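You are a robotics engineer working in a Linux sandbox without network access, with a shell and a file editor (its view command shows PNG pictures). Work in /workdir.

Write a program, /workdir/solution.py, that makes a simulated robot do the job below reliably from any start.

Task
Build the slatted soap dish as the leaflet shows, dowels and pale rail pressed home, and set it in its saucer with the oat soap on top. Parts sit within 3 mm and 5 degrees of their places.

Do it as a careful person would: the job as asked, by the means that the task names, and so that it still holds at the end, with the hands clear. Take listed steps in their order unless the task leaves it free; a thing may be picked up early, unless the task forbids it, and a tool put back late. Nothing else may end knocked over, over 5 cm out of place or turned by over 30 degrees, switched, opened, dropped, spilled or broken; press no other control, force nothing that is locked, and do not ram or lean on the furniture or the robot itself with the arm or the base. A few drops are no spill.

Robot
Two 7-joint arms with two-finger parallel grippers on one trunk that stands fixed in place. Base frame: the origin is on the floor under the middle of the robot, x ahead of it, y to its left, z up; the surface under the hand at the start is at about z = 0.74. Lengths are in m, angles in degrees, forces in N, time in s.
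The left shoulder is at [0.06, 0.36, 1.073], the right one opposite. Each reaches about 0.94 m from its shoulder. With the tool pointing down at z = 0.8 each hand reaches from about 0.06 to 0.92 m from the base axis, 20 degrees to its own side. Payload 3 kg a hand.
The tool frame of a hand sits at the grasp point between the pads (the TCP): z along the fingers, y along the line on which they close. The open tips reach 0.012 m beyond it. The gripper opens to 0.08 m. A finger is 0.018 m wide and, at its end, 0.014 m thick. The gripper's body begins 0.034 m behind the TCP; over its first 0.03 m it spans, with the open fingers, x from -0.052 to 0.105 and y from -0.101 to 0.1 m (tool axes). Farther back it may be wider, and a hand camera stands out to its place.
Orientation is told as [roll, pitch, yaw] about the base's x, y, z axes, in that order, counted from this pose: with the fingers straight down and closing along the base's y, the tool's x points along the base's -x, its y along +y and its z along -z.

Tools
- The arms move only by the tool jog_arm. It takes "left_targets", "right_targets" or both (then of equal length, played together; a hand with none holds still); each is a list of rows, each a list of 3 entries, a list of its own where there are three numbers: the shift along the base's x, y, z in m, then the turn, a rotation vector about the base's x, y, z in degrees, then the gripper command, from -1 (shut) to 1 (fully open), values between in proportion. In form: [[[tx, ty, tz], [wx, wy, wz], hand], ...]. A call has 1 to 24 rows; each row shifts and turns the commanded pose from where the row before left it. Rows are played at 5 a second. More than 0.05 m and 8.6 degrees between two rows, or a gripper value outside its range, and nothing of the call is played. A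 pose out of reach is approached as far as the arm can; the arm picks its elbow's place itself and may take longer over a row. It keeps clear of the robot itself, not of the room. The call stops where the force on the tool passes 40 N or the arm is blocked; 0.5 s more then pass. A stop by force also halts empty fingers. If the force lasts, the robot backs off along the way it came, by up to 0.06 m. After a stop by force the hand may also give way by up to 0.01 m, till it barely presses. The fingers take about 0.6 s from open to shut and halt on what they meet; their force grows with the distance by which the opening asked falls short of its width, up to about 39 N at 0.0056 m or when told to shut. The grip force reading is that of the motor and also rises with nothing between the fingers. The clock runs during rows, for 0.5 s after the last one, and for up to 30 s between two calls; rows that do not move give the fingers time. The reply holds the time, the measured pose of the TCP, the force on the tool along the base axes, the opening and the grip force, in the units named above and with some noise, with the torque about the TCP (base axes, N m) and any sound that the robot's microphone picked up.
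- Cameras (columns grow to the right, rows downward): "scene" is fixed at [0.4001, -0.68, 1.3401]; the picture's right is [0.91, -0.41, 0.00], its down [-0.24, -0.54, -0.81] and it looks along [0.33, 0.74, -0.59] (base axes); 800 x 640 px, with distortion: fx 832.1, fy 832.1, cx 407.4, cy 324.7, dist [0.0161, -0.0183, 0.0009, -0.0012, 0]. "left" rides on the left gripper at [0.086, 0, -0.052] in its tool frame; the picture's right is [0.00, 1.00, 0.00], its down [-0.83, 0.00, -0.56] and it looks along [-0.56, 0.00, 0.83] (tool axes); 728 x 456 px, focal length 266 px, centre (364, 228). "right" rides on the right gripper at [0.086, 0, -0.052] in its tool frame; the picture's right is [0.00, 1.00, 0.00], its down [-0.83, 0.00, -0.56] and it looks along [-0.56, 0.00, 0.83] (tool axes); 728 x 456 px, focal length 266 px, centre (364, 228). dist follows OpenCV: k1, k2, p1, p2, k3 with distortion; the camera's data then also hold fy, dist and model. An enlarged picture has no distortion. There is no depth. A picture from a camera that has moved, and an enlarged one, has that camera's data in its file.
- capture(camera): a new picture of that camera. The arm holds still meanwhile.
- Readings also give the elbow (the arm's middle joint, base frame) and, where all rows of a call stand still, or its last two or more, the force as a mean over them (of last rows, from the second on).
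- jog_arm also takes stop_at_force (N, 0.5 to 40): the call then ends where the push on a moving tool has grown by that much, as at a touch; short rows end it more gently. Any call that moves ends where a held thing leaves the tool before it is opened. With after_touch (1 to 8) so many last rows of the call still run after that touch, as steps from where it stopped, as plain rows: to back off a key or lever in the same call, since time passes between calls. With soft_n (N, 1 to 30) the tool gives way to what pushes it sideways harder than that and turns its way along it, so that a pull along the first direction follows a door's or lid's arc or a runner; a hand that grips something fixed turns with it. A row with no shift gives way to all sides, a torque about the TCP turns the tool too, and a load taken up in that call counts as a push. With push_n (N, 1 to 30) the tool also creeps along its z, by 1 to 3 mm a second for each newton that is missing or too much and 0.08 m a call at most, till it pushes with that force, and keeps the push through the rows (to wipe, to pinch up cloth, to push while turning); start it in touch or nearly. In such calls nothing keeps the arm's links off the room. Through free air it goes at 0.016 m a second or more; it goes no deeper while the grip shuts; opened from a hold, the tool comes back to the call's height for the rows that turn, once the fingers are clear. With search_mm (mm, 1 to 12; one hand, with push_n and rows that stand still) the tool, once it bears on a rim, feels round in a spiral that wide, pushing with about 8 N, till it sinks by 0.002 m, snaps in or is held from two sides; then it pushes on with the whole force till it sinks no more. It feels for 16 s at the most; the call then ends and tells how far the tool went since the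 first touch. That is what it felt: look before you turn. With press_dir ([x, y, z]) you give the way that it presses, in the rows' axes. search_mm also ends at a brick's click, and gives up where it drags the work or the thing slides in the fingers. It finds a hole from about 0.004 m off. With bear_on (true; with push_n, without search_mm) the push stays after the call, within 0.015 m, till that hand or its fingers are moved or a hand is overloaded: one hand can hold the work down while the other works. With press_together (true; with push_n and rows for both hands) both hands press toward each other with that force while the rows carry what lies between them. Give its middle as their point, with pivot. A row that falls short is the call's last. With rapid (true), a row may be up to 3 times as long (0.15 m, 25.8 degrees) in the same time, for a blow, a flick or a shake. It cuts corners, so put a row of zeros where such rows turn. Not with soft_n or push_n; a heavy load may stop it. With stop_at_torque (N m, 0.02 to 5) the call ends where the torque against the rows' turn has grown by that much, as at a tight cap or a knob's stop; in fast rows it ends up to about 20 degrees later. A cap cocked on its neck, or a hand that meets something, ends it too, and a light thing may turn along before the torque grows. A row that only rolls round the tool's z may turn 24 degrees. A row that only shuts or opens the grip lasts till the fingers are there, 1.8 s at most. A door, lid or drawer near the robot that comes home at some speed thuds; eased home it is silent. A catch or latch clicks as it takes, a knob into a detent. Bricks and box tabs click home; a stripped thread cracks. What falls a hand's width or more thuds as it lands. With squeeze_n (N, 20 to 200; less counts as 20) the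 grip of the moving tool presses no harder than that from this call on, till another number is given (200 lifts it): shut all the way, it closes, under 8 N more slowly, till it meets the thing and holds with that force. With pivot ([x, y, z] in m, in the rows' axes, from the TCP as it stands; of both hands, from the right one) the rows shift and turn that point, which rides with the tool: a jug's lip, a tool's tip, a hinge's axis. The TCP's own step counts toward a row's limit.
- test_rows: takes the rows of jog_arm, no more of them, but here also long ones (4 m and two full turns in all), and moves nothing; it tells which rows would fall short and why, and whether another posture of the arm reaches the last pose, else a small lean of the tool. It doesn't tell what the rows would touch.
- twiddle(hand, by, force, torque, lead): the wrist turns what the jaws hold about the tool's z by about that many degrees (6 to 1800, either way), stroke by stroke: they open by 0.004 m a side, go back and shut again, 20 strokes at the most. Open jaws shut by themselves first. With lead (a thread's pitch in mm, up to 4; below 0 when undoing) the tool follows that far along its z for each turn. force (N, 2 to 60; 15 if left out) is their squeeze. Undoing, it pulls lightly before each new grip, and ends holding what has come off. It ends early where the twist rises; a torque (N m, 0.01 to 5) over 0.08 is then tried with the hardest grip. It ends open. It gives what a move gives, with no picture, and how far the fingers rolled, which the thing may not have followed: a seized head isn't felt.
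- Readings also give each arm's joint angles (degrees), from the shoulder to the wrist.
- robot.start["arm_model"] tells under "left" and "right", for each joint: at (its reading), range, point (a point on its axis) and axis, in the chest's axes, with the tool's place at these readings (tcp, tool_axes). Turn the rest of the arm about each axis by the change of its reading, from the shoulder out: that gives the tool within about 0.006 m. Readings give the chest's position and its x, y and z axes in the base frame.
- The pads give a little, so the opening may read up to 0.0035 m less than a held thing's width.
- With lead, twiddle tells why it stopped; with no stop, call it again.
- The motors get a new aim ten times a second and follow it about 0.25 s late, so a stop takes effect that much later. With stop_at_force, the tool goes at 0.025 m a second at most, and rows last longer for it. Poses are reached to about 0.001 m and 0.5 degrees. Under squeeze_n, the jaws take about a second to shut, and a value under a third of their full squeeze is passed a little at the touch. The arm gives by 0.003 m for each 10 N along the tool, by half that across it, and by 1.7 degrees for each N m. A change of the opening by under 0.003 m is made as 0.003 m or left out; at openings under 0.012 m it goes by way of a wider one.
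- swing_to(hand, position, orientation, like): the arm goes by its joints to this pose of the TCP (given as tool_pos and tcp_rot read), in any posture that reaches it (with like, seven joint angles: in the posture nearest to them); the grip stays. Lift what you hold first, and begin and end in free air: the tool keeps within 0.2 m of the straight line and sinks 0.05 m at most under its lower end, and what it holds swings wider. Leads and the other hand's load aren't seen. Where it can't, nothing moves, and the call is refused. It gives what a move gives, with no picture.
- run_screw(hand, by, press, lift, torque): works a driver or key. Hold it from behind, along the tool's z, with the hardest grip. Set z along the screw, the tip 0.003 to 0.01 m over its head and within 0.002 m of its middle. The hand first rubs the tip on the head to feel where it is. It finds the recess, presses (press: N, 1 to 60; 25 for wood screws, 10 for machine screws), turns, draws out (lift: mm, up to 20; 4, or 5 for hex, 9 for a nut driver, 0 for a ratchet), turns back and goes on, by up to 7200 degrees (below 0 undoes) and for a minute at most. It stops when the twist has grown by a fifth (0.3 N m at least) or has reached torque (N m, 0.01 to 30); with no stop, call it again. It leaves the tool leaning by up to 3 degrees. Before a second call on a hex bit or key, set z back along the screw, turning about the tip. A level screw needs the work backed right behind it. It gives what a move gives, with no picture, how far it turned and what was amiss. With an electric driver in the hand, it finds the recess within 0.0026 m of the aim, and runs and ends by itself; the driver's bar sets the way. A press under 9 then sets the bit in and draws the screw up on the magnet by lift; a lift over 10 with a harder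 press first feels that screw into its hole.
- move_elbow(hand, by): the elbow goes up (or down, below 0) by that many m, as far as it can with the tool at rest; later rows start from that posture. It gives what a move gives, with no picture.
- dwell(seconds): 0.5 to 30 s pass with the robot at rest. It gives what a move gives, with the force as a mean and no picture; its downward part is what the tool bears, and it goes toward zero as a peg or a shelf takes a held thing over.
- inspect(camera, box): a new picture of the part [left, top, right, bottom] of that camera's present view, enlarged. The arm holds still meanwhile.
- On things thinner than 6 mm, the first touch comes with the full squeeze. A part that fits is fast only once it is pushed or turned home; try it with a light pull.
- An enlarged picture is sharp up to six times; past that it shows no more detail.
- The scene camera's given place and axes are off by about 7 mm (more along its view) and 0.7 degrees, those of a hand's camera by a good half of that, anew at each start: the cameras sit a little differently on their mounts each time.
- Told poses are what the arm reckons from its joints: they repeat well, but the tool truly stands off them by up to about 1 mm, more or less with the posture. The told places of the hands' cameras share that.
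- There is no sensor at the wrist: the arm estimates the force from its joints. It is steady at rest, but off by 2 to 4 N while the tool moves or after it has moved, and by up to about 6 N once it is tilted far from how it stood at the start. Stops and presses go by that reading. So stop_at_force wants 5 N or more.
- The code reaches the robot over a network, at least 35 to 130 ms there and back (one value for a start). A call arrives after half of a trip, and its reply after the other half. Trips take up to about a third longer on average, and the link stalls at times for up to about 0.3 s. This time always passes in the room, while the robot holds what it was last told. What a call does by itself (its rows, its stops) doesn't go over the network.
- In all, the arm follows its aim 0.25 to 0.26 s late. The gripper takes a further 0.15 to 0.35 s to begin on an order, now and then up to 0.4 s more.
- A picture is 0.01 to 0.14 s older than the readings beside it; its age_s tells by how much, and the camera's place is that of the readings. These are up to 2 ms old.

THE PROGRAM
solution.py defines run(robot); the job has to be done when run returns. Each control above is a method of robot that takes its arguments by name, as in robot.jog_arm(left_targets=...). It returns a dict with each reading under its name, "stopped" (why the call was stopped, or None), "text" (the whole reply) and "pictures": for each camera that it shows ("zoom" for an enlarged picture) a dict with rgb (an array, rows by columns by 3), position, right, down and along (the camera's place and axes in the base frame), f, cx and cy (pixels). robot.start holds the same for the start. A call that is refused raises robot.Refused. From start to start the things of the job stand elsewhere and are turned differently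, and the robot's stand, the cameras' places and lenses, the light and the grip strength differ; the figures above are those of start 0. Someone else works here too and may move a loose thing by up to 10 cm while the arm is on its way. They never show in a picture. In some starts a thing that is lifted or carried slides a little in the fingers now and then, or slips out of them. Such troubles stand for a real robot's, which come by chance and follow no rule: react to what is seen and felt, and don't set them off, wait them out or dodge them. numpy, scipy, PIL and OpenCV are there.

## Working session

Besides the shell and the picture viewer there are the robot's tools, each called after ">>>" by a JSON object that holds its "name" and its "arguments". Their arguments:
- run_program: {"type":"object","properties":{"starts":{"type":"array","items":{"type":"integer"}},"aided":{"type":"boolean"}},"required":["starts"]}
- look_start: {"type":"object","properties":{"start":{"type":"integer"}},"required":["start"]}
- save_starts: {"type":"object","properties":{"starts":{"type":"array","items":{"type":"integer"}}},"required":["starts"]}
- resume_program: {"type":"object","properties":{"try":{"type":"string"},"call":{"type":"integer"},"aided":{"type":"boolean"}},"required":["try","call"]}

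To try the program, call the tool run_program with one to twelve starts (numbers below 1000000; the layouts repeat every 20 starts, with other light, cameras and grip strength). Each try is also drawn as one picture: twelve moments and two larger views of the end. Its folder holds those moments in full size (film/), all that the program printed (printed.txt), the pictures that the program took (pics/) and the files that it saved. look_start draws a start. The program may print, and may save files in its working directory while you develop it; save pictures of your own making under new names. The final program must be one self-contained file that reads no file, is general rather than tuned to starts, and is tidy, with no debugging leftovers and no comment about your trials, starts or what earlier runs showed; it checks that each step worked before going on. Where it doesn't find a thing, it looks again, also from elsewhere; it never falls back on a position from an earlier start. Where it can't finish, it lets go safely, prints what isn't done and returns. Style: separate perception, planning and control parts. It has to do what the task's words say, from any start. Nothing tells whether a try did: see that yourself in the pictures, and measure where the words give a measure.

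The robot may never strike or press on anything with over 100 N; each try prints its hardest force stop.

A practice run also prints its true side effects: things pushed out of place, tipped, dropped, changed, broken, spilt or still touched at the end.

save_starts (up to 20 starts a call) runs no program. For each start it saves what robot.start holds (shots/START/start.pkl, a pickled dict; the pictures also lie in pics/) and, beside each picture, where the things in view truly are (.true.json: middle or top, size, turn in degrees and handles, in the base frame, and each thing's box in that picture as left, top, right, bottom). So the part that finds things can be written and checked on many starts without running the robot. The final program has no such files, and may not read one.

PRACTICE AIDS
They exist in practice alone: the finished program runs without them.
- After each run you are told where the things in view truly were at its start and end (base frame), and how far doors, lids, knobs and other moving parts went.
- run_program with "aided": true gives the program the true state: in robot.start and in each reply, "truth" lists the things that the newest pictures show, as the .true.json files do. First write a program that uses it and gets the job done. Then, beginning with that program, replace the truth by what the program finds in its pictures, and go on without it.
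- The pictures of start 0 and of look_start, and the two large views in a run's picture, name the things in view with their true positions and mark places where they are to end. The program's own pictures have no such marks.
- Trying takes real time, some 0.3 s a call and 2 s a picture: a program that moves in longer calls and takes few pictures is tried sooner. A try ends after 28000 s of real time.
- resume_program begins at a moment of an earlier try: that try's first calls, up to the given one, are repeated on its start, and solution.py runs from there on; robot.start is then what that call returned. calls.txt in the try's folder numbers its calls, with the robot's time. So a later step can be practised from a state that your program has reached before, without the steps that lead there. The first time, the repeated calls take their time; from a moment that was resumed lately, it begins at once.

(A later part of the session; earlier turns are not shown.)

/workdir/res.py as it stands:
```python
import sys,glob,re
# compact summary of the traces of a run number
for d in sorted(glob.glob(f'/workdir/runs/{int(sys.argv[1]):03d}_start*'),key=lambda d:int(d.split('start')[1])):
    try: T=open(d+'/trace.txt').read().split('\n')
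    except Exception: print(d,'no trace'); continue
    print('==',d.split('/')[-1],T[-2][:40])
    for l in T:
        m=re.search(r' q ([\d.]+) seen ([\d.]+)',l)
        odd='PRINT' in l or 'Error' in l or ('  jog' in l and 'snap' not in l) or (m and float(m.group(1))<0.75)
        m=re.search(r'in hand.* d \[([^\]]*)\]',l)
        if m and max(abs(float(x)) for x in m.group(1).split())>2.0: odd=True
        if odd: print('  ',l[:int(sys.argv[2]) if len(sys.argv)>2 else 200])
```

View /workdir/runs/014_start0/film.png

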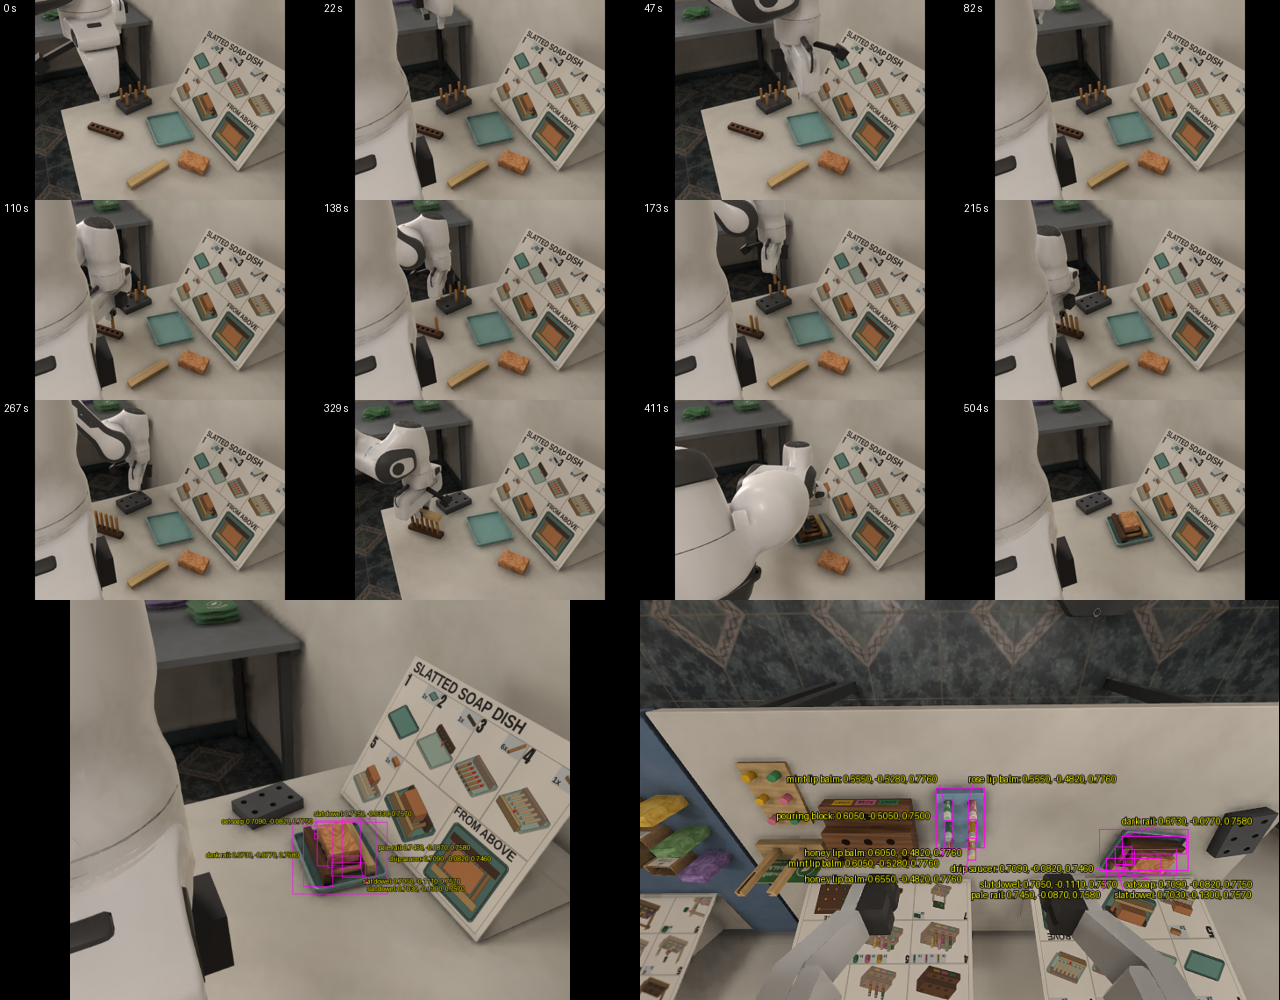

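>>> {"name": "run_program", "arguments": {"starts": [1,2,3,4,5,6,7,8,9,10], "aided": true}}

```text
start 1: the program ran to its end; ended at 366 s after 176 calls; force stops 0; side effects: dish dowel is still touched; picture: runs/015_start1/film.png
truly, at the start (base frame, m): drip saucer middle [0.68, -0.033, 0.746], turned -170.0 degrees; dark rail middle [0.511, -0.206, 0.747], turned 69.0 degrees; oat soap middle [0.702, -0.198, 0.753], turned 144.0 degrees; slat dowel middle [0.479, 0.008, 0.783], turned 80.0 degrees; slat dowel middle [0.472, -0.032, 0.783], turned 80.0 degrees; slat dowel middle [0.518, 0.0, 0.783], turned 80.0 degrees; slat dowel middle [0.511, -0.039, 0.783], turned 80.0 degrees; slat dowel middle [0.558, -0.007, 0.783], turned 80.0 degrees; slat dowel middle [0.55, -0.046, 0.783], turned 80.0 degrees; pale rail middle [0.63, -0.321, 0.747], turned 140.0 degrees; leaflet middle [0.881, -0.014, 0.873], turned -92.0 degrees; rose lip balm middle [0.555, -0.432, 0.776], turned -125.0 degrees; honey lip balm middle [0.605, -0.432, 0.776], turned -25.0 degrees; honey lip balm middle [0.655, -0.432, 0.776], turned -100.0 degrees; dowel block middle [0.515, -0.019, 0.752], turned -100.0 degrees; mint lip balm middle [0.555, -0.478, 0.776], turned -75.0 degrees
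truly, at the end (base frame, m): drip saucer middle [0.68, -0.033, 0.746], turned -170.0 degrees; dark rail middle [0.511, -0.205, 0.747], turned 69.0 degrees; oat soap middle [0.702, -0.198, 0.753], turned 144.0 degrees; slat dowel middle [0.479, 0.008, 0.783], turned 80.0 degrees; slat dowel middle [0.472, -0.032, 0.783], turned 80.0 degrees; slat dowel middle [0.518, 0.0, 0.783], turned 80.0 degrees; slat dowel middle [0.501, -0.231, 0.797], turned 37.0 degrees; slat dowel middle [0.558, -0.007, 0.783], turned 80.0 degrees; slat dowel middle [0.493, -0.251, 0.784], turned 30.0 degrees; pale rail middle [0.621, -0.299, 0.747], turned 140.0 degrees; rose lip balm middle [0.555, -0.432, 0.776], turned -125.0 degrees; dowel block middle [0.515, -0.019, 0.752], turned -100.0 degrees; pouring block middle [0.605, -0.455, 0.75], turned -90.0 degrees; leaflet middle [0.881, -0.014, 0.873], turned -92.0 degrees
fit dowel 2: the dowel can't be made out in the right hand
fit dowel 2: the dowel can't be made out in the right hand
fit dowel 2: the dowel can't be made out in the right hand
fit dowel 2: the dowel can't be made out in the right hand
fit dowel 2: the dowel can't be made out in the right hand
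not done: fit dowel 2

start 2: the program ran to its end; ended at 207 s after 81 calls; force stops 0; side effects: none; picture: runs/015_start2/film.png
truly, at the start (base frame, m): drip saucer middle [0.638, -0.077, 0.746], turned -85.0 degrees; dark rail middle [0.455, -0.052, 0.747], turned -107.0 degrees; oat soap middle [0.51, -0.198, 0.753], turned -67.0 degrees; slat dowel middle [0.581, 0.155, 0.783], turned 80.0 degrees; slat dowel middle [0.574, 0.115, 0.783], turned 80.0 degrees; slat dowel middle [0.621, 0.148, 0.783], turned 80.0 degrees; slat dowel middle [0.614, 0.108, 0.783], turned 80.0 degrees; slat dowel middle [0.66, 0.14, 0.783], turned 80.0 degrees; slat dowel middle [0.653, 0.101, 0.783], turned 80.0 degrees; pale rail middle [0.614, -0.362, 0.747], turned 10.0 degrees; rose lip balm middle [0.555, -0.432, 0.776], turned -125.0 degrees; dowel block middle [0.617, 0.128, 0.752], turned -100.0 degrees; honey lip balm middle [0.605, -0.432, 0.776], turned -25.0 degrees; mint lip balm middle [0.555, -0.478, 0.776], turned -75.0 degrees; honey lip balm middle [0.655, -0.432, 0.776], turned -100.0 degrees; mint lip balm middle [0.605, -0.478, 0.776], turned -150.0 degrees
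truly, at the end (base frame, m): drip saucer middle [0.638, -0.077, 0.746], turned -85.0 degrees; dark rail middle [0.455, -0.052, 0.747], turned -107.0 degrees; oat soap middle [0.51, -0.198, 0.753], turned -67.0 degrees; slat dowel middle [0.581, 0.155, 0.783], turned 80.0 degrees; slat dowel middle [0.574, 0.115, 0.783], turned 80.0 degrees; slat dowel middle [0.621, 0.148, 0.783], turned 80.0 degrees; slat dowel middle [0.614, 0.108, 0.783], turned 80.0 degrees; slat dowel middle [0.66, 0.14, 0.783], turned 80.0 degrees; slat dowel middle [0.653, 0.101, 0.783], turned 80.0 degrees; pale rail middle [0.614, -0.362, 0.747], turned 10.0 degrees; dowel block middle [0.617, 0.128, 0.752], turned -100.0 degrees; mint lip balm middle [0.555, -0.478, 0.776], turned -75.0 degrees; rose lip balm middle [0.555, -0.432, 0.776], turned -125.0 degrees; mint lip balm middle [0.605, -0.478, 0.776], turned -150.0 degrees; honey lip balm middle [0.605, -0.432, 0.776], turned -25.0 degrees; pouring block middle [0.605, -0.455, 0.75], turned -90.0 degrees
make room: there is no way to move the pale rail
make room: there is no way to move the pale rail
make room: there is no way to move the pale rail
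make room: there is no way to move the pale rail
make room: there is no way to move the pale rail
not done: make room

start 3: the program ran to its end; ended at 112 s after 51 calls; force stops 0; side effects: none; picture: runs/015_start3/film.png
truly, at the start (base frame, m): drip saucer middle [0.676, -0.01, 0.746], turned -92.0 degrees; dark rail middle [0.541, 0.035, 0.747], turned -131.0 degrees; oat soap middle [0.691, -0.275, 0.753], turned -103.0 degrees; slat dowel middle [0.569, 0.242, 0.783], turned 68.0 degrees; slat dowel middle [0.554, 0.205, 0.783], turned 68.0 degrees; slat dowel middle [0.606, 0.227, 0.783], turned 68.0 degrees; slat dowel middle [0.591, 0.19, 0.783], turned 68.0 degrees; slat dowel middle [0.644, 0.212, 0.783], turned 68.0 degrees; slat dowel middle [0.628, 0.175, 0.783], turned 68.0 degrees; pale rail middle [0.558, -0.216, 0.747], turned -14.0 degrees; dowel block middle [0.599, 0.208, 0.752], turned -112.0 degrees; honey lip balm middle [0.605, -0.382, 0.776], turned -25.0 degrees; honey lip balm middle [0.655, -0.382, 0.776], turned -100.0 degrees; rose lip balm middle [0.555, -0.382, 0.776], turned -125.0 degrees; mint lip balm middle [0.605, -0.428, 0.776], turned -150.0 degrees; rose lip balm middle [0.655, -0.428, 0.776], turned -50.0 degrees
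truly, at the end (base frame, m): drip saucer middle [0.676, -0.01, 0.746], turned -92.0 degrees; dark rail middle [0.541, 0.035, 0.747], turned -131.0 degrees; oat soap middle [0.691, -0.275, 0.753], turned -103.0 degrees; slat dowel middle [0.569, 0.242, 0.783], turned 67.0 degrees; slat dowel middle [0.554, 0.205, 0.783], turned 67.0 degrees; slat dowel middle [0.606, 0.227, 0.783], turned 67.0 degrees; slat dowel middle [0.59, 0.19, 0.783], turned 80.0 degrees; slat dowel middle [0.643, 0.211, 0.783], turned 67.0 degrees; slat dowel middle [0.627, 0.174, 0.783], turned 67.0 degrees; pale rail middle [0.558, -0.216, 0.747], turned -14.0 degrees; dowel block middle [0.598, 0.208, 0.752], turned -113.0 degrees; mint lip balm middle [0.555, -0.428, 0.776], turned -75.0 degrees; rose lip balm middle [0.555, -0.382, 0.776], turned -125.0 degrees; mint lip balm middle [0.605, -0.428, 0.776], turned -150.0 degrees; honey lip balm middle [0.605, -0.382, 0.776], turned -25.0 degrees; pouring block middle [0.605, -0.405, 0.75], turned -90.0 degrees
fit dowel 1: the left hand stopped short: stopped in row 3 (left hand): the held thing lef
fit dowel 1: dropped
~~~~^^^^^^^^^^^^^^^^^^^^^^^^^^^^^^^^^^^^^^^
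  File "solution.py", line 929, in travel
    hand.move(level[0], speed=0.12 if hand.load else 0.2, settle=0)
    ~~~~~~~~~^^^^^^^^^^^^^^^^^^^^^^^^^^^^^^^^^^^^^^^^^^^^^^^^^^^^^^
  File "solution.py", line 839, in move
    raise Trouble(f"the {self.load.name} slipped out of the {self.side} hand")
<run_path>.Trouble: the dowel slipped out of the left hand

start 4: the program ran to its end; ended at 506 s after 325 calls; force stops 0; side effects: none; picture: runs/015_start4/film.png
truly, at the start (base frame, m): drip saucer middle [0.683, -0.033, 0.746], turned -78.0 degrees; dark rail middle [0.494, -0.02, 0.747], turned 2.0 degrees; oat soap middle [0.561, -0.157, 0.753], turned 92.0 degrees; slat dowel middle [0.66, 0.189, 0.783], turned 67.0 degrees; slat dowel middle [0.645, 0.153, 0.783], turned 67.0 degrees; slat dowel middle [0.697, 0.174, 0.783], turned 67.0 degrees; slat dowel middle [0.681, 0.137, 0.783], turned 67.0 degrees; slat dowel middle [0.734, 0.158, 0.783], turned 67.0 degrees; slat dowel middle [0.718, 0.121, 0.783], turned 67.0 degrees; pale rail middle [0.488, -0.304, 0.747], turned 9.0 degrees; dowel block middle [0.689, 0.155, 0.752], turned -113.0 degrees; honey lip balm middle [0.605, -0.432, 0.776], turned -25.0 degrees; rose lip balm middle [0.555, -0.432, 0.776], turned -125.0 degrees; honey lip balm middle [0.655, -0.432, 0.776], turned -100.0 degrees; mint lip balm middle [0.605, -0.478, 0.776], turned -150.0 degrees; mint lip balm middle [0.555, -0.478, 0.776], turned -75.0 degrees
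truly, at the end (base frame, m): drip saucer middle [0.683, -0.033, 0.746], turned -78.0 degrees; dark rail middle [0.647, -0.039, 0.757], turned -78.0 degrees; oat soap middle [0.683, -0.031, 0.775], turned 102.0 degrees; slat dowel middle [0.693, -0.079, 0.757], turned -78.0 degrees; slat dowel middle [0.673, 0.016, 0.757], turned -78.0 degrees; pale rail middle [0.718, -0.024, 0.757], turned -78.0 degrees; mint lip balm middle [0.555, -0.478, 0.776], turned -75.0 degrees; rose lip balm middle [0.555, -0.432, 0.776], turned -125.0 degrees; mint lip balm middle [0.605, -0.478, 0.776], turned -150.0 degrees; honey lip balm middle [0.605, -0.432, 0.776], turned -25.0 degrees; pouring block middle [0.605, -0.455, 0.75], turned -90.0 degrees; rose lip balm middle [0.655, -0.478, 0.776], turned -50.0 degrees; honey lip balm middle [0.655, -0.432, 0.776], turned -100.0 degrees; display stand middle [0.625, -0.64, 0.766], turned -90.0 degrees
PROUD 3 -0.00011431630326324158 0.2980769230769231
fit the pale rail: the pale rail is not where it was
done

start 5: the program ran to its end; ended at 187 s after 108 calls; force stops 0; side effects: none; picture: runs/015_start5/film.png
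truly, at the start (base frame, m): drip saucer middle [0.587, -0.055, 0.746], turned 39.0 degrees; dark rail middle [0.411, 0.005, 0.747], turned -22.0 degrees; oat soap middle [0.601, -0.26, 0.753], turned -122.0 degrees; slat dowel middle [0.397, 0.122, 0.783], turned 91.0 degrees; slat dowel middle [0.398, 0.082, 0.783], turned 91.0 degrees; slat dowel middle [0.437, 0.123, 0.783], turned 91.0 degrees; slat dowel middle [0.438, 0.083, 0.783], turned 91.0 degrees; slat dowel middle [0.477, 0.123, 0.783], turned 91.0 degrees; slat dowel middle [0.478, 0.083, 0.783], turned 91.0 degrees; pale rail middle [0.408, -0.17, 0.747], turned 40.0 degrees; leaflet middle [0.843, 0.045, 0.873], turned -86.0 degrees; rose lip balm middle [0.505, -0.382, 0.776], turned -125.0 degrees; honey lip balm middle [0.555, -0.382, 0.776], turned -25.0 degrees; honey lip balm middle [0.605, -0.382, 0.776], turned -100.0 degrees; mint lip balm middle [0.505, -0.428, 0.776], turned -75.0 degrees; dowel block middle [0.438, 0.103, 0.752], turned -89.0 degrees
truly, at the end (base frame, m): drip saucer middle [0.587, -0.055, 0.746], turned 39.0 degrees; dark rail middle [0.411, 0.004, 0.747], turned -22.0 degrees; oat soap middle [0.601, -0.26, 0.753], turned -122.0 degrees; slat dowel middle [0.397, 0.122, 0.783], turned 91.0 degrees; slat dowel middle [0.456, -0.014, 0.784], turned 115.0 degrees; slat dowel middle [0.437, 0.123, 0.783], turned 91.0 degrees; slat dowel middle [0.438, -0.007, 0.784], turned 115.0 degrees; slat dowel middle [0.477, 0.124, 0.783], turned 92.0 degrees; slat dowel middle [0.479, 0.084, 0.783], turned 86.0 degrees; pale rail middle [0.408, -0.17, 0.747], turned 40.0 degrees; dowel block middle [0.438, 0.103, 0.752], turned -89.0 degrees; leaflet middle [0.843, 0.045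, 0.873], turned -86.0 degrees
fit dowel 3: the right hand stopped short: stopped in row 5 (right hand): the held thing l
fit dowel 3: dropped
~~~^^^^^^^^^^^^^^^^^^^^^^^^^^^^^^^^^^^^^^^
  File "solution.py", line 929, in travel
    hand.move(level[0], speed=0.12 if hand.load else 0.2, settle=0)
    ~~~~~~~~~^^^^^^^^^^^^^^^^^^^^^^^^^^^^^^^^^^^^^^^^^^^^^^^^^^^^^^
  File "solution.py", line 839, in move
    raise Trouble(f"the {self.load.name} slipped out of the {self.side} hand")
<run_path>.Trouble: the dowel slipped out of the right hand

start 6: the program ran to its end; ended at 435 s after 299 calls; force stops 0; side effects: none; picture: runs/015_start6/film.png
truly, at the start (base frame, m): drip saucer middle [0.447, -0.187, 0.746], turned -100.0 degrees; dark rail middle [0.434, 0.216, 0.747], turned 58.0 degrees; oat soap middle [0.654, -0.067, 0.753], turned -66.0 degrees; slat dowel middle [0.585, 0.198, 0.783], turned 72.0 degrees; slat dowel middle [0.573, 0.159, 0.783], turned 72.0 degrees; slat dowel middle [0.623, 0.186, 0.783], turned 72.0 degrees; slat dowel middle [0.611, 0.147, 0.783], turned 72.0 degrees; slat dowel middle [0.661, 0.173, 0.783], turned 72.0 degrees; slat dowel middle [0.649, 0.135, 0.783], turned 72.0 degrees; pale rail middle [0.496, 0.052, 0.747], turned -148.0 degrees; rose lip balm middle [0.505, -0.332, 0.776], turned -125.0 degrees; dowel block middle [0.617, 0.166, 0.752], turned -108.0 degrees; honey lip balm middle [0.555, -0.332, 0.776], turned -25.0 degrees; honey lip balm middle [0.605, -0.332, 0.776], turned -100.0 degrees; mint lip balm middle [0.505, -0.378, 0.776], turned -75.0 degrees; mint lip balm middle [0.555, -0.378, 0.776], turned -150.0 degrees
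truly, at the end (base frame, m): drip saucer middle [0.447, -0.187, 0.746], turned -100.0 degrees; dark rail middle [0.483, -0.193, 0.757], turned -99.0 degrees; oat soap middle [0.447, -0.187, 0.775], turned -99.0 degrees; slat dowel middle [0.452, -0.158, 0.757], turned -100.0 degrees; slat dowel middle [0.455, -0.139, 0.757], turned -99.0 degrees; slat dowel middle [0.446, -0.197, 0.757], turned -100.0 degrees; slat dowel middle [0.449, -0.177, 0.757], turned -100.0 degrees; slat dowel middle [0.439, -0.235, 0.757], turned -99.0 degrees; slat dowel middle [0.443, -0.216, 0.757], turned -99.0 degrees; pale rail middle [0.411, -0.181, 0.757], turned 81.0 degrees; mint lip balm middle [0.505, -0.378, 0.776], turned -75.0 degrees; rose lip balm middle [0.505, -0.332, 0.776], turned -125.0 degrees; mint lip balm middle [0.555, -0.378, 0.776], turned -150.0 degrees; display stand middle [0.575, -0.54, 0.766], turned -90.0 degrees; honey lip balm middle [0.555, -0.332, 0.776], turned -25.0 degrees; rose lip balm middle [0.605, -0.378, 0.776], turned -50.0 degrees
done

start 7: the program ran to its end; ended at 217 s after 136 calls; force stops 0; side effects: none; picture: runs/015_start7/film.png
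truly, at the start (base frame, m): drip saucer middle [0.623, 0.001, 0.746], turned 105.0 degrees; dark rail middle [0.488, -0.166, 0.747], turned -34.0 degrees; oat soap middle [0.706, -0.213, 0.753], turned -71.0 degrees; slat dowel middle [0.607, 0.192, 0.783], turned 103.0 degrees; slat dowel middle [0.617, 0.153, 0.783], turned 103.0 degrees; slat dowel middle [0.646, 0.201, 0.783], turned 103.0 degrees; slat dowel middle [0.656, 0.162, 0.783], turned 103.0 degrees; slat dowel middle [0.685, 0.21, 0.783], turned 103.0 degrees; slat dowel middle [0.694, 0.172, 0.783], turned 103.0 degrees; pale rail middle [0.623, -0.275, 0.747], turned 96.0 degrees; dowel block middle [0.651, 0.182, 0.752], turned -77.0 degrees; honey lip balm middle [0.605, -0.382, 0.776], turned -25.0 degrees; honey lip balm middle [0.655, -0.382, 0.776], turned -100.0 degrees; rose lip balm middle [0.555, -0.382, 0.776], turned -125.0 degrees; mint lip balm middle [0.605, -0.428, 0.776], turned -150.0 degrees; leaflet middle [0.917, -0.033, 0.873], turned -85.0 degrees
truly, at the end (base frame, m): drip saucer middle [0.623, 0.001, 0.746], turned 105.0 degrees; dark rail middle [0.487, -0.167, 0.747], turned -33.0 degrees; oat soap middle [0.706, -0.213, 0.753], turned -71.0 degrees; slat dowel middle [0.495, -0.172, 0.784], turned 68.0 degrees; slat dowel middle [0.528, -0.194, 0.784], turned 99.0 degrees; slat dowel middle [0.646, 0.2, 0.783], turned 102.0 degrees; slat dowel middle [0.512, -0.183, 0.784], turned 99.0 degrees; slat dowel middle [0.685, 0.209, 0.783], turned 103.0 degrees; slat dowel middle [0.693, 0.169, 0.783], turned 101.0 degrees; pale rail middle [0.623, -0.275, 0.747], turned 96.0 degrees; dowel block middle [0.65, 0.181, 0.752], turned -78.0 degrees; mint lip balm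 middle [0.555, -0.428, 0.776], turned -75.0 degrees; rose lip balm middle [0.555, -0.382, 0.776], turned -125.0 degrees; mint lip balm middle [0.605, -0.428, 0.776], turned -150.0 degrees; leaflet middle [0.917, -0.033, 0.873], turned -85.0 degrees; honey lip balm middle [0.605, -0.382, 0.776], turned -25.0 degrees
fit dowel 4: the left hand stopped short: stopped in row 4 (left hand): the held thing lef
fit dowel 4: dropped
~~~~^^^^^^^^^^^^^^^^^^^^^^^^^^^^^^^^^^^^^^^
  File "solution.py", line 929, in travel
    hand.move(level[0], speed=0.12 if hand.load else 0.2, settle=0)
    ~~~~~~~~~^^^^^^^^^^^^^^^^^^^^^^^^^^^^^^^^^^^^^^^^^^^^^^^^^^^^^^
  File "solution.py", line 839, in move
    raise Trouble(f"the {self.load.name} slipped out of the {self.side} hand")
<run_path>.Trouble: the dowel slipped out of the left hand

start 8: the program ran to its end; ended at 574 s after 362 calls; force stops 0; side effects: none; picture: runs/015_start8/film.png
truly, at the start (base frame, m): drip saucer middle [0.572, 0.009, 0.746], turned -81.0 degrees; dark rail middle [0.428, -0.285, 0.747], turned 126.0 degrees; oat soap middle [0.627, -0.218, 0.753], turned -68.0 degrees; slat dowel middle [0.5, 0.24, 0.783], turned 92.0 degrees; slat dowel middle [0.502, 0.2, 0.783], turned 92.0 degrees; slat dowel middle [0.54, 0.241, 0.783], turned 92.0 degrees; slat dowel middle [0.542, 0.201, 0.783], turned 92.0 degrees; slat dowel middle [0.58, 0.243, 0.783], turned 92.0 degrees; slat dowel middle [0.582, 0.203, 0.783], turned 92.0 degrees; pale rail middle [0.457, 0.077, 0.747], turned -83.0 degrees; honey lip balm middle [0.555, -0.382, 0.776], turned -100.0 degrees; honey lip balm middle [0.505, -0.382, 0.776], turned -25.0 degrees; dowel block middle [0.541, 0.221, 0.752],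 turned -88.0 degrees; rose lip balm middle [0.555, -0.428, 0.776], turned -50.0 degrees; leaflet middle [0.802, -0.034, 0.873], turned -89.0 degrees; mint lip balm middle [0.505, -0.428, 0.776], turned -150.0 degrees
truly, at the end (base frame, m): drip saucer middle [0.572, 0.009, 0.746], turned -81.0 degrees; dark rail middle [0.607, 0.015, 0.758], turned -81.0 degrees; oat soap middle [0.571, 0.01, 0.775], turned -81.0 degrees; slat dowel middle [0.572, 0.0, 0.757], turned -80.0 degrees; slat dowel middle [0.563, 0.057, 0.757], turned -81.0 degrees; slat dowel middle [0.575, -0.02, 0.758], turned -80.0 degrees; slat dowel middle [0.566, 0.038, 0.757], turned -81.0 degrees; slat dowel middle [0.579, -0.039, 0.758], turned -80.0 degrees; slat dowel middle [0.569, 0.019, 0.757], turned -81.0 degrees; pale rail middle [0.535, 0.003, 0.758], turned 99.0 degrees; mint lip balm middle [0.455, -0.428, 0.776], turned -75.0 degrees; rose lip balm middle [0.455, -0.382, 0.776], turned -125.0 degrees; mint lip balm middle [0.505, -0.428, 0.776], turned -150.0 degrees; honey lip balm middle [0.505, -0.382, 0.776], turned -25.0 degrees; rose lip balm middle [0.555, -0.428, 0.776], turned -50.0 degrees; display stand middle [0.525, -0.59, 0.766], turned -90.0 degrees
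fit dowel 1: the dowel did not go into its hole
done

start 9: the program ran to its end; ended at 176 s after 103 calls; force stops 0; side effects: none; picture: runs/015_start9/film.png
truly, at the start (base frame, m): drip saucer middle [0.567, -0.049, 0.746], turned -97.0 degrees; dark rail middle [0.401, 0.155, 0.747], turned 98.0 degrees; oat soap middle [0.356, -0.097, 0.753], turned 116.0 degrees; slat dowel middle [0.489, 0.249, 0.783], turned 86.0 degrees; slat dowel middle [0.486, 0.209, 0.783], turned 86.0 degrees; slat dowel middle [0.529, 0.246, 0.783], turned 86.0 degrees; slat dowel middle [0.526, 0.206, 0.783], turned 86.0 degrees; slat dowel middle [0.569, 0.244, 0.783], turned 86.0 degrees; slat dowel middle [0.566, 0.204, 0.783], turned 86.0 degrees; pale rail middle [0.527, -0.223, 0.747], turned 108.0 degrees; dowel block middle [0.528, 0.226, 0.752], turned -94.0 degrees; leaflet middle [0.792, -0.032, 0.873], turned -101.0 degrees; honey lip balm middle [0.555, -0.382, 0.776], turned -100.0 degrees; honey lip balm middle [0.505, -0.382, 0.776], turned -25.0 degrees; rose lip balm middle [0.455, -0.382, 0.776], turned -125.0 degrees; rose lip balm middle [0.555, -0.428, 0.776], turned -50.0 degrees
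truly, at the end (base frame, m): drip saucer middle [0.567, -0.049, 0.746], turned -97.0 degrees; dark rail middle [0.4, 0.156, 0.747], turned 98.0 degrees; oat soap middle [0.356, -0.097, 0.753], turned 116.0 degrees; slat dowel middle [0.405, 0.127, 0.784], turned 49.0 degrees; slat dowel middle [0.408, 0.107, 0.784], turned 49.0 degrees; slat dowel middle [0.529, 0.246, 0.783], turned 86.0 degrees; slat dowel middle [0.527, 0.207, 0.783], turned 79.0 degrees; slat dowel middle [0.569, 0.244, 0.783], turned 86.0 degrees; slat dowel middle [0.567, 0.204, 0.783], turned 86.0 degrees; pale rail middle [0.527, -0.223, 0.747], turned 108.0 degrees; mint lip balm middle [0.455, -0.428, 0.776], turned -75.0 degrees; dowel block middle [0.528, 0.227, 0.752], turned -94.0 degrees; rose lip balm middle [0.455, -0.382, 0.776], turned -125.0 degrees; mint lip balm middle [0.505, -0.428, 0.776], turned -150.0 degrees; honey lip balm middle [0.505, -0.382, 0.776], turned -25.0 degrees; rose lip balm middle [0.555, -0.428, 0.776], turned -50.0 degrees
fit dowel 3: the left hand stopped short: stopped in row 3 (left hand): the held thing lef
fit dowel 3: dropped
~~~~^^^^^^^^^^^^^^^^^^^^^^^^^^^^^^^^^^^^^^^
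  File "solution.py", line 929, in travel
    hand.move(level[0], speed=0.12 if hand.load else 0.2, settle=0)
    ~~~~~~~~~^^^^^^^^^^^^^^^^^^^^^^^^^^^^^^^^^^^^^^^^^^^^^^^^^^^^^^
  File "solution.py", line 839, in move
    raise Trouble(f"the {self.load.name} slipped out of the {self.side} hand")
<run_path>.Trouble: the dowel slipped out of the left hand

start 10: the program ran to its end; ended at 551 s after 347 calls; force stops 0; side effects: dish pale is still touched; picture: runs/015_start10/film.png
truly, at the start (base frame, m): drip saucer middle [0.648, -0.227, 0.746], turned 9.0 degrees; dark rail middle [0.508, -0.015, 0.747], turned 35.0 degrees; oat soap middle [0.462, -0.199, 0.753], turned 160.0 degrees; slat dowel middle [0.535, 0.175, 0.783], turned 84.0 degrees; slat dowel middle [0.531, 0.135, 0.783], turned 84.0 degrees; slat dowel middle [0.575, 0.171, 0.783], turned 84.0 degrees; slat dowel middle [0.571, 0.131, 0.783], turned 84.0 degrees; slat dowel middle [0.615, 0.167, 0.783], turned 84.0 degrees; slat dowel middle [0.611, 0.127, 0.783], turned 84.0 degrees; pale rail middle [0.678, -0.059, 0.747], turned 1.0 degrees; rose lip balm middle [0.555, -0.382, 0.776], turned -125.0 degrees; honey lip balm middle [0.605, -0.382, 0.776], turned -25.0 degrees; mint lip balm middle [0.555, -0.428, 0.776], turned -75.0 degrees; dowel block middle [0.573, 0.151, 0.752], turned -96.0 degrees; mint lip balm middle [0.605, -0.428, 0.776], turned -150.0 degrees; honey lip balm middle [0.655, -0.382, 0.776], turned -100.0 degrees
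truly, at the end (base frame, m): drip saucer middle [0.648, -0.227, 0.746], turned 9.0 degrees; dark rail middle [0.505, -0.017, 0.747], turned 34.0 degrees; oat soap middle [0.462, -0.199, 0.753], turned 160.0 degrees; slat dowel middle [0.513, -0.012, 0.784], turned 91.0 degrees; slat dowel middle [0.465, -0.045, 0.784], turned 72.0 degrees; slat dowel middle [0.529, -0.001, 0.784], turned 90.0 degrees; slat dowel middle [0.481, -0.034, 0.784], turned 78.0 degrees; slat dowel middle [0.544, 0.01, 0.784], turned 46.0 degrees; slat dowel middle [0.497, -0.023, 0.784], turned 45.0 degrees; pale rail middle [0.379, 0.5, 1.078], turned -180.0 degrees; honey lip balm middle [0.605, -0.382, 0.776], turned -25.0 degrees; rose lip balm middle [0.555, -0.382, 0.776], turned -125.0 degrees; honey lip balm middle [0.655, -0.382, 0.776], turned -100.0 degrees; mint lip balm middle [0.605, -0.428, 0.776], turned -150.0 degrees; mint lip balm middle [0.555, -0.428, 0.776], turned -75.0 degrees; rose lip balm middle [0.655, -0.428, 0.776], turned -50.0 degrees
fit dowel 6: the dowel did not go into its hole
PROUD 0 -0.0021662342625660704 0.24509803921568626
PROUD pale rail 0.0028049083910680842 0.35
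lay the dish in the saucer: the dark rail is not where it was
lay the dish in the saucer: the dark rail is not to be seen
lay the dish in the saucer: the right hand stopped short: out of reach
lay the dish in the saucer: the left hand can't bring the dark rail to the saucer
lay the dish in the saucer: the left hand can't bring the dark rail to the saucer
not done: lay the dish in the saucer
```

```bash
cd /workdir && python3 res.py 15 230 | grep -v "PRINT fit dowel 2: the dowel can't\|no way to move\|File\|^ *\^" 
```

```text
== 015_start1 [176 366s] cpu 29.686536485999998
   [99 182s]   in hand dowel v 21 [ 0.8  1.2 23. ] d [0. 0. 0. 0. 0. 0.] q 0.0 seen 0.0
   [119 229s]   in hand dowel v 27 [ 1.3  0.9 22.6] d [0. 0. 0. 0. 0. 0.] q 0.0 seen 0.0
   [138 274s]   in hand dowel v 33 [ 1.5  1.1 22.5] d [0. 0. 0. 0. 0. 0.] q 0.0 seen 0.0
   [157 320s]   in hand dowel v 39 [ 1.3  1.1 22.5] d [0. 0. 0. 0. 0. 0.] q 0.0 seen 0.0
   [176 366s]   in hand dowel v 45 [ 1.3  0.9 22.6] d [0. 0. 0. 0. 0. 0.] q 0.0 seen 0.0
   [176 366s] PRINT not done: fit dowel 2
== 015_start2 [81 207s] cpu 53.494866679
   [81 207s] PRINT not done: make room
== 015_start3 [51 112s] cpu 12.232045509999999
   [49 108s]   jog left [0.5912 0.1881 0.8498] op 0.0 F [0.6, 0.7, -1.6] stopped in row 3 (left hand): the held thing left the tool; the commanded pose is now the measured one ['stopped in row 3 (left hand): the held thing left the t
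   [50 109s] PRINT fit dowel 1: the left hand stopped short: stopped in row 3 (left hand): the held thing left the tool; the commanded pose is now the measured one
   [50 109s] PRINT fit dowel 1: dropped
== 015_start4 [325 506s] cpu 22.669466282
   [208 309s] PRINT PROUD 3 -0.00011431630326324158 0.2980769230769231
   [212 316s]   locate pale rail v 33 [ 0.4879 -0.3046  0.7475] 9.1 d [0. 0. 0.] q 0.0 seen 1.0
   [212 316s] PRINT fit the pale rail: the pale rail is not where it was
   [235 367s]   locate dark rail v 39 [ 0.4972 -0.0216  0.7475] 3.5 d [0.8 0.2 0.1] q 0.74 seen 2.21
   [325 506s] PRINT done
== 015_start5 [108 186s] cpu 13.724879977
   [105 181s]   jog right [0.4773 0.0851 0.8806] op 0.0 F [1.8, 2.0, 0.3] stopped in row 5 (right hand): the held thing left the tool; the commanded pose is now the measured one ['stopped in row 5 (right hand): the held thing left th
   [106 183s] PRINT fit dowel 3: the right hand stopped short: stopped in row 5 (right hand): the held thing left the tool; the commanded pose is now the measured one
   [106 183s] PRINT fit dowel 3: dropped
== 015_start6 [299 435s] cpu 15.292702547000001
   [299 435s] PRINT done
== 015_start7 [136 216s] cpu 12.492997286
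   [134 212s]   jog left [0.6926 0.1713 0.8755] op 0.0 F [-0.1, 0.8, -0.8] stopped in row 4 (left hand): the held thing left the tool; the commanded pose is now the measured one ['stopped in row 4 (left hand): the held thing left the
   [135 214s] PRINT fit dowel 4: the left hand stopped short: stopped in row 4 (left hand): the held thing left the tool; the commanded pose is now the measured one
   [135 214s] PRINT fit dowel 4: dropped
== 015_start8 [362 574s] cpu 20.891230218
   [86 159s] PRINT fit dowel 1: the dowel did not go into its hole
   [187 305s]   locate dark rail v 32 [ 0.453  -0.0493  0.7475] -52.7 d [-0.7  0.8 -0.1] q 0.74 seen 0.88
   [348 550s]   locate dark rail v 51 [0.607  0.0161 0.7579] 98.6 d [-0.8  0.4 -0.3] q 0.62 seen 2.23
   [350 553s]   locate dark rail v 52 [0.6066 0.0161 0.7579] 99.3 d [-0.5  0.   0.7] q 0.74 seen 1.22
   [362 574s] PRINT done
== 015_start9 [103 176s] cpu 13.297529150999999
   [52 114s]   locate dark rail v 15 [0.4017 0.154  0.7475] -81.6 d [-0.2 -1.2 -0. ] q 0.68 seen 0.58
   [101 172s]   jog left [0.5278 0.2067 0.8503] op 0.0 F [1.8, -0.1, -0.7] stopped in row 3 (left hand): the held thing left the tool; the commanded pose is now the measured one ['stopped in row 3 (left hand): the held thing left the
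   [102 173s] PRINT fit dowel 3: the left hand stopped short: stopped in row 3 (left hand): the held thing left the tool; the commanded pose is now the measured one
   [102 173s] PRINT fit dowel 3: dropped
== 015_start10 [347 551s] cpu 34.160923829999994
   [203 277s] PRINT fit dowel 6: the dowel did not go into its hole
   [246 360s] PRINT PROUD 0 -0.0021662342625660704 0.24509803921568626
   [279 403s]   locate dark rail v 42 [ 0.5049 -0.0169  0.7475] -145.2 d [-0.3  0.5  0.3] q 0.66 seen 3.09
   [279 403s] PRINT PROUD pale rail 0.0028049083910680842 0.35
   [287 422s]   locate dark rail v 43 [ 0.5036 -0.018   0.7475] -145.2 d [-1.3 -1.   0. ] q 0.48 seen 1.26
   [287 422s] PRINT lay the dish in the saucer: the dark rail is not where it was
   [297 442s] PRINT lay the dish in the saucer: the dark rail is not to be seen
   [311 474s]   locate dark rail v 52 [ 0.5038 -0.0178  0.7475] -145.2 d [-1.2  0.3 -0. ] q 0.55 seen 1.26
   [318 487s]   in hand dark rail v 53 [ 6.1 -0.1 75. ] d [ 6.6 -0.4 -6.   0.   4.8  0.2] q 0.58 seen 1.24
   [323 501s]   jog right [ 0.4727 -0.113   0.9705] op 0.0327 F [2.3, 0.1, 2.5]  ['right hand out of reach, approached as far as the arm can: row 2 (row 2: joint 1, 7 at its end (1 is at the shoulder); short by 0.018 m and 1.0 degree
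   [324 502s] PRINT lay the dish in the saucer: the right hand stopped short: out of reach
   [336 528s] PRINT lay the dish in the saucer: the left hand can't bring the dark rail to the saucer
   [347 551s] PRINT lay the dish in the saucer: the left hand can't bring the dark rail to the saucer
   [347 551s] PRINT not done: lay the dish in the saucer
```

```bash
cd /workdir && sed -n '/\[6[0-9] /,/\[9[0-9] /p' runs/015_start8/trace.txt | cut -c1-420 | head -40; echo; echo; sed -n '/\[18[0-9] /,/\[29[0-9] /p' runs/015_start10/trace.txt | cut -c1-520
```

```text
[63 130s]   locate dowel v 16 [0.5016 0.2011 0.783 ] -45.1 d [ 0.5 -0.  -0.1] q 0.99 seen 0.67
[66 135s]   take left dowel [0.5024 0.2011 0.8072] yaw -45 op 0.0101 34.3
[70 140s]   in hand dowel v 17 [-0.1  0.8 24.8] d [-0.6  1.2  0.6  0.2 -0.2 -0. ] q 1.0 seen 0.47
[70 140s]   locate dark rail v 17 [ 0.4596 -0.06    0.7477] -54.4 d [-0.4  0.2  0. ] q 1.0 seen 0.49
[72 142s]   in hand dowel v 18 [ 0.3  0.3 24.8] d [ 0.4 -0.5  0.1  0.1  0.3  0. ] q 0.96 seen 0.48
[72 142s]   locate dark rail v 18 [ 0.4595 -0.0597  0.7477] -54.5 d [-0.1  0.3 -0.1] q 1.0 seen 0.48
[85 157s]   press 8.2:-1(-0.4,0.4) 8.1:3(0.2,-0.1) 8.1:7(0.5,-0.5) 8.1:11(0.4,-0.5) 8.1:14(0.4,-0.3) 8.2:17(0.5,-0.7) 8.1:21(1.0,-0.6) 8.1:23(0.6,-0.5) 8.1:28(0.6,-0.7) 8.1:31(0.4,-0.6) 8.1:34(0.5,-0.7) 8.0:-0(-0.8,0.5)
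[86 159s] PRINT fit dowel 1: the dowel did not go into its hole
[97 182s]   search dark rail (array([ 0.4536, -0.0491,  0.7475]), -53)


[180 252s]   locate dowel v 29 [0.615  0.1664 0.783 ] -120.0 d [-0.4 -0.7  0. ] q 0.99 seen 0.67
[183 256s]   take left dowel [0.6154 0.1669 0.8068] yaw -120 op 0.0099 35.9
[187 260s]   in hand dowel v 30 [ 0.1  0.1 23. ] d [ 0.8  0.1 -0.8  0.  -0.2 -0. ] q 1.0 seen 0.46
[187 260s]   locate dark rail v 30 [ 0.5066 -0.0163  0.7475] -144.5 d [-0.2 -0.1  0.7] q 0.92 seen 0.69
[189 262s]   in hand dowel v 31 [ 1.   0.4 22.6] d [ 0.9  0.3 -0.4  0.1  0.1 -0. ] q 1.0 seen 0.36
[189 262s]   locate dark rail v 31 [ 0.5069 -0.0165  0.7475] -144.3 d [ 0.3 -0.2  0.2] q 1.0 seen 0.62
[202 276s]   press 10.2:3(0.3,0.5) 10.0:8(0.3,-0.4) 10.0:11(0.3,-0.4) 10.0:15(0.5,-0.2) 10.0:19(0.7,-0.4) 9.9:23(0.6,-0.5) 9.9:26(0.4,-0.4) 9.9:28(1.0,-0.6) 9.9:32(0.3,-0.6) 9.9:34(0.1,-0.3) 9.9:35(0.2,-0.2) 10.0:3(0.1,0.7)
[203 277s] PRINT fit dowel 6: the dowel did not go into its hole
[214 302s]   search dark rail (array([ 0.5065, -0.0181,  0.7475]), -145)
[214 302s]   search pale rail (array([ 0.6781, -0.0589,  0.7475]), 1)
[214 302s]   search soap (array([ 0.4626, -0.199 ,  0.753 ]), -20)
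[214 302s]   search saucer (array([ 0.6482, -0.227 ,  0.7465]), 9)
[214 302s]   search block (array([0.5741, 0.1513, 0.752 ]), -6)
[221 324s]   in hand dowel v 36 [ 2.8  0.2 23.5] d [ 1.7 -0.2  0.9 -0.   0.8  0. ] q 1.0 seen 0.48
[221 324s]   locate dark rail v 36 [ 0.5061 -0.0179  0.7475] -145.1 d [-0.4  0.2 -0.3] q 0.97 seen 0.74
[223 326s]   in hand dowel v 37 [ 3.4  0.6 22.7] d [ 0.6  0.4 -0.9  0.   0.2 -0. ] q 1.0 seen 0.37
[223 326s]   locate dark rail v 37 [ 0.5059 -0.0184  0.7475] -144.9 d [-0.1 -0.5  0.1] q 1.0 seen 0.64
[233 336s]   jog left [0.5431 0.0083 0.8079] op 0.0099 F [0.8, -1.0, 14.7]  ['heard: snap']
[236 339s]   press 9.4:0(-0.1,-0.3) 8.1:4(0.1,-0.5) 7.7:6(-0.1,-0.3) 7.3:8(-0.0,-0.3) 5.9:10(0.3,-0.1) 5.4:13(0.5,-0.1) 4.3:16(0.4,0.0) 2.6:15(0.2,0.0) 1.2:15(0.1,0.0)S 1.2:18(0.1,0.1) 1.1:20(0.6,0.2) 1.2:0(-0.1,-0.1)
[246 360s]   locate dark rail v 38 [ 0.5052 -0.0173  0.7475] -145.3 d [-0.7  1.1 -0.4] q 0.82 seen 5.26
[246 360s]   seating {5: (-0.1, 0.98), 4: (-0.1, 1.0), 3: (-0.3, 1.0), 2: (-0.3, 1.0), 1: (-0.5, 0.67), 0: (-2.2, 0.25)}
[246 360s] PRINT PROUD 0 -0.0021662342625660704 0.24509803921568626
[250 368s]   locate pale rail v 39 [ 0.6781 -0.0589  0.7475] 0.7 d [-0.   0.1  0. ] q 1.0 seen 1.0
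[253 373s]   take right pale rail [ 0.6778 -0.0591  0.7559] yaw 1 op 0.0246 36.4
[256 376s]   in hand pale rail v 40 [-0.  -0.1  8. ] d [ 0.2 -0.3 -0.4  0.   0.   0.1] q 0.99 seen 0.82
[256 376s]   locate dark rail v 40 [ 0.5051 -0.0171  0.7475] -145.4 d [-0.1  0.2 -0.1] q 1.0 seen 2.21
[258 379s]   in hand pale rail v 41 [-0.1 -0.2  8.4] d [-0.  -0.1  0.4  0.  -0.1 -0. ] q 1.0 seen 0.82
[258 379s]   locate dark rail v 41 [ 0.5051 -0.0174  0.7475] -145.5 d [ 0.1 -0.3 -0.2] q 1.0 seen 0.48
[273 394s]   press 8.5:3(0.2,-0.1) 7.7:5(0.4,-0.0) 6.4:5(0.0,-0.1) 5.2:8(-0.4,-0.2) 5.1:13(-0.1,-0.1) 4.7:18(-0.1,-0.1) 4.7:23(0.1,-0.1) 4.6:28(0.1,-0.0) 4.4:30(0.4,0.2) -0.2:24(0.7,-0.0) -0.9:29(0.3,-0.0) -1.0:33(0.2,-0.1) -1.0:38(0.3,-0.1) -0.4:6(0.0,-0.5)
[279 403s]   locate dark rail v 42 [ 0.5049 -0.0169  0.7475] -145.2 d [-0.3  0.5  0.3] q 0.66 seen 3.09
[279 403s]   seating {5: (0.0, 0.85), 4: (0.0, 1.0), 3: (-0.0, 1.0), 2: (0.0, 1.0), 1: (-0.0, 1.0), 0: (-0.0, 0.48), 'pale rail': (2.8, 0.35)}
[279 403s] PRINT PROUD pale rail 0.0028049083910680842 0.35
[287 422s]   locate dark rail v 43 [ 0.5036 -0.018   0.7475] -145.2 d [-1.3 -1.   0. ] q 0.48 seen 1.26
[287 422s] PRINT lay the dish in the saucer: the dark rail is not where it was
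[297 442s]   search dark rail None
```

```bash
cd /workdir && cat dev.py mont.py; ls runs/015_start1/pics | head -40; sed -n '/\[7[0-9] /,/\[100 /p' runs/015_start1/trace.txt | cut -c1-300 | head -30
```

```text
import glob,pickle,numpy as np,cv2,os
_ns={}
def load(*names):
    src=''.join(open(f).read() for f in sorted(glob.glob('/workdir/src/*.py')) if not names or os.path.basename(f)[0] in names)
    import types,sys
    m=types.ModuleType('sol'); sys.modules['sol']=m
    open('/tmp/sol_dev.py','w').write(src)
    exec(compile(src,'/tmp/sol_dev.py','exec'),m.__dict__)
    return m
def tool_of(S,st,h):
    T=S.shift(*st[h+'_tool_pos']); T[:3,:3]=S.Rotation.from_euler('xyz',st[h+'_tcp_rot'],degrees=True).as_matrix(); return T@S.FINGERS_DOWN
def draw(S,view,pieces,k=2,crop=True,others=[],reach=3):
    im=cv2.resize(np.clip(view.rgb*150/view.white,0,255).astype(np.uint8)[:,:,::-1],None,fx=k,fy=k,interpolation=cv2.INTER_CUBIC)
    allp=[]
    for i,(s,p) in enumerate(pieces):
        pts,n=S.outline(view,s,p)
        if not len(pts): continue
        W=S.apply(p,pts); px=view.project(W); allp.append(px)
        if s.colour is None:
            for q in px: cv2.circle(im,tuple(int(v) for v in (q+.5)*k),1,(255,0,255),-1)
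            continue
        free=S.in_sight(view,W,s.colour,pieces[:i]+pieces[i+1:]+others)
        off,clear=S.find_edges(view,px,n,reach,s.colour)
        for q,f,o,c,nn in zip(px,free,off,clear,n):
            if not f: continue
            cv2.circle(im,tuple(int(v) for v in (q+.5)*k),1,(0,255,0) if c else (0,0,255),-1)
            if c and abs(o)>0.8: cv2.circle(im,tuple(int(v) for v in (q+o*nn+.5)*k),1,(255,255,0),-1)
    if crop and allp:
        a=np.vstack(allp); l,t=np.maximum((a.min(0)-15)*k,0).astype(int); r,b=((a.max(0)+15)*k).astype(int); im=im[t:b,l:r]
    return im
np.set_printoptions(precision=4,suppress=True,linewidth=160)
import sys,cv2,numpy as np
def mont(files,out,cols=2,w=800):
    ims=[]
    for f in files:
        im=cv2.imread(f) if isinstance(f,str) else f
        s=w/im.shape[1]; im=cv2.resize(im,None,fx=s,fy=s,interpolation=cv2.INTER_AREA if s<1 else cv2.INTER_CUBIC)
        if isinstance(f,str): cv2.putText(im,f.split('/')[-1][:-4],(5,18),0,0.55,(0,255,255),1)
        ims.append(im)
    h=max(i.shape[0] for i in ims)
    ims=[np.pad(i,((0,h-i.shape[0]),(0,w-i.shape[1]),(0,0))) for i in ims]
    while len(ims)%cols: ims.append(np.zeros_like(ims[0]))
    cv2.imwrite(out,np.vstack([np.hstack(ims[k:k+cols]) for k in range(0,len(ims),cols)]))
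if __name__=='__main__':
    mont(sys.argv[4:],sys.argv[1],int(sys.argv[2]),int(sys.argv[3]))
000_left.json
000_left.png
000_right.json
000_right.png
000_scene.json
000_scene.png
006_left.json
006_left.png
009_left.json
009_left.png
013_left.json
013_left.png
015_left.json
015_left.png
023_right.json
023_right.png
025_right.json
025_right.png
028_right.json
028_right.png
030_right.json
030_right.png
034_right.json
034_right.png
037_right.json
037_right.png
039_right.json
039_right.png
048_left.json
048_left.png
050_left.json
050_left.png
053_left.json
053_left.png
061_right.json
061_right.png
069_right.json
069_right.png
083_right.json
083_right.png
[72 148s]   in hand dowel v 17 [-0.2  1.1 24.6] d [ 0.3  0.8 -0.  -0.   0.1 -0. ] q 1.0 seen 0.49
[72 148s]   locate dark rail v 17 [ 0.5094 -0.2057  0.7475] -111.1 d [-0.2 -0.1 -0.1] q 0.94 seen 0.64
[74 150s]   in hand dowel v 18 [ 0.8  1.3 23.5] d [ 1.   0.2 -1.1 -0.  -0.3 -0. ] q 0.86 seen 0.56
[74 150s]   locate dark rail v 18 [ 0.5096 -0.2058  0.7475] -111.2 d [ 0.1 -0.  -0.1] q 1.0 seen 0.64
[82 159s]   jog right [ 0.4935 -0.2508  0.8095] op 0.0099 F [-0.7, 0.2, 18.3]  ['heard: snap']
[85 162s]   press 9.1:3(-0.1,-0.3) 7.6:3(-0.1,0.5) 6.6:9(0.2,0.5) 6.0:12(0.0,0.0) 5.3:14(-0.3,0.5) 4.9:19(0.0,0.3) 2.0:18(0.0,0.2)S 0.7:18(0.0,0.0) 0.7:25(-0.1,0.0) 0.7:5(0.0,0.1)
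[90 169s]   locate dowel v 19 [ 0.5098 -0.0388  0.783 ] 120.0 d [-0.2 -1.1 -0. ] q 0.95 seen 0.42
[93 174s]   take right dowel [ 0.5105 -0.039   0.8068] yaw -240 op 0.0099 34.9
[97 180s]   in hand dowel v 20 [ 0.8  1.2 23. ] d [ 1.4  0.7 -0.8  0.1 -0.1 -0. ] q 0.99 seen 0.49
[97 180s]   locate dark rail v 20 [ 0.5086 -0.2043  0.7475] -109.7 d [-1.   1.5  1.5] q 0.86 seen 1.12
[99 182s]   in hand dowel v 21 [ 0.8  1.2 23. ] d [0. 0. 0. 0. 0. 0.] q 0.0 seen 0.0
[99 182s] PRINT fit dowel 2: the dowel can't be made out in the right hand
[111 207s]   search dark rail (array([ 0.511 , -0.2037,  0.7475]), -110)
[111 207s]   search pale rail (array([ 0.6212, -0.296 ,  0.7486]), -40)
[111 207s]   search soap (array([ 0.7024, -0.1959,  0.753 ]), -36)
[111 207s]   search saucer (array([ 0.6795, -0.031 ,  0.7465]), 10)
[111 207s]   search block (array([ 0.5144, -0.0181,  0.752 ]), -10)
[117 227s]   in hand dowel v 26 [ 1.3  0.9 22.6] d [ 0.6 -0.3 -0.4 -0.  -0.  -0. ] q 1.0 seen 0.47
[117 227s]   locate dark rail v 26 [ 0.5095 -0.2049  0.7475] -110.8 d [-1.6 -1.3 -0.4] q 0.88 seen 1.26
[119 229s]   in hand dowel v 27 [ 1.3  0.9 22.6] d [0. 0. 0. 0. 0. 0.] q 0.0 seen 0.0
[119 229s] PRINT fit dowel 2: the dowel can't be made out in the right hand
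[130 252s]   search dark rail (array([ 0.5111, -0.2041,  0.7475]), -110)
[130 252s]   search pale rail (array([ 0.6217, -0.2973,  0.7475]), -40)
[130 252s]   search soap (array([ 0.7028, -0.1966,  0.753 ]), -36)
[130 252s]   search saucer (array([ 0.6797, -0.0313,  0.7465]), 10)
[130 252s]   search block (array([ 0.5145, -0.0183,  0.752 ]), -10)
[136 272s]   in hand dowel v 32 [ 1.5  1.1 22.5] d [ 0.1  0.2 -0.1 -0.  -0.2 -0. ] q 1.0 seen 0.49
[136 272s]   locate dark rail v 32 [ 0.5082 -0.2044  0.7475] -109.3 d [-2.9 -0.4  1.1] q 0.81 seen 1.25
[138 274s]   in hand dowel v 33 [ 1.5  1.1 22.5] d [0. 0. 0. 0. 0. 0.] q 0.0 seen 0.0
[138 274s] PRINT fit dowel 2: the dowel can't be made out in the right hand
```

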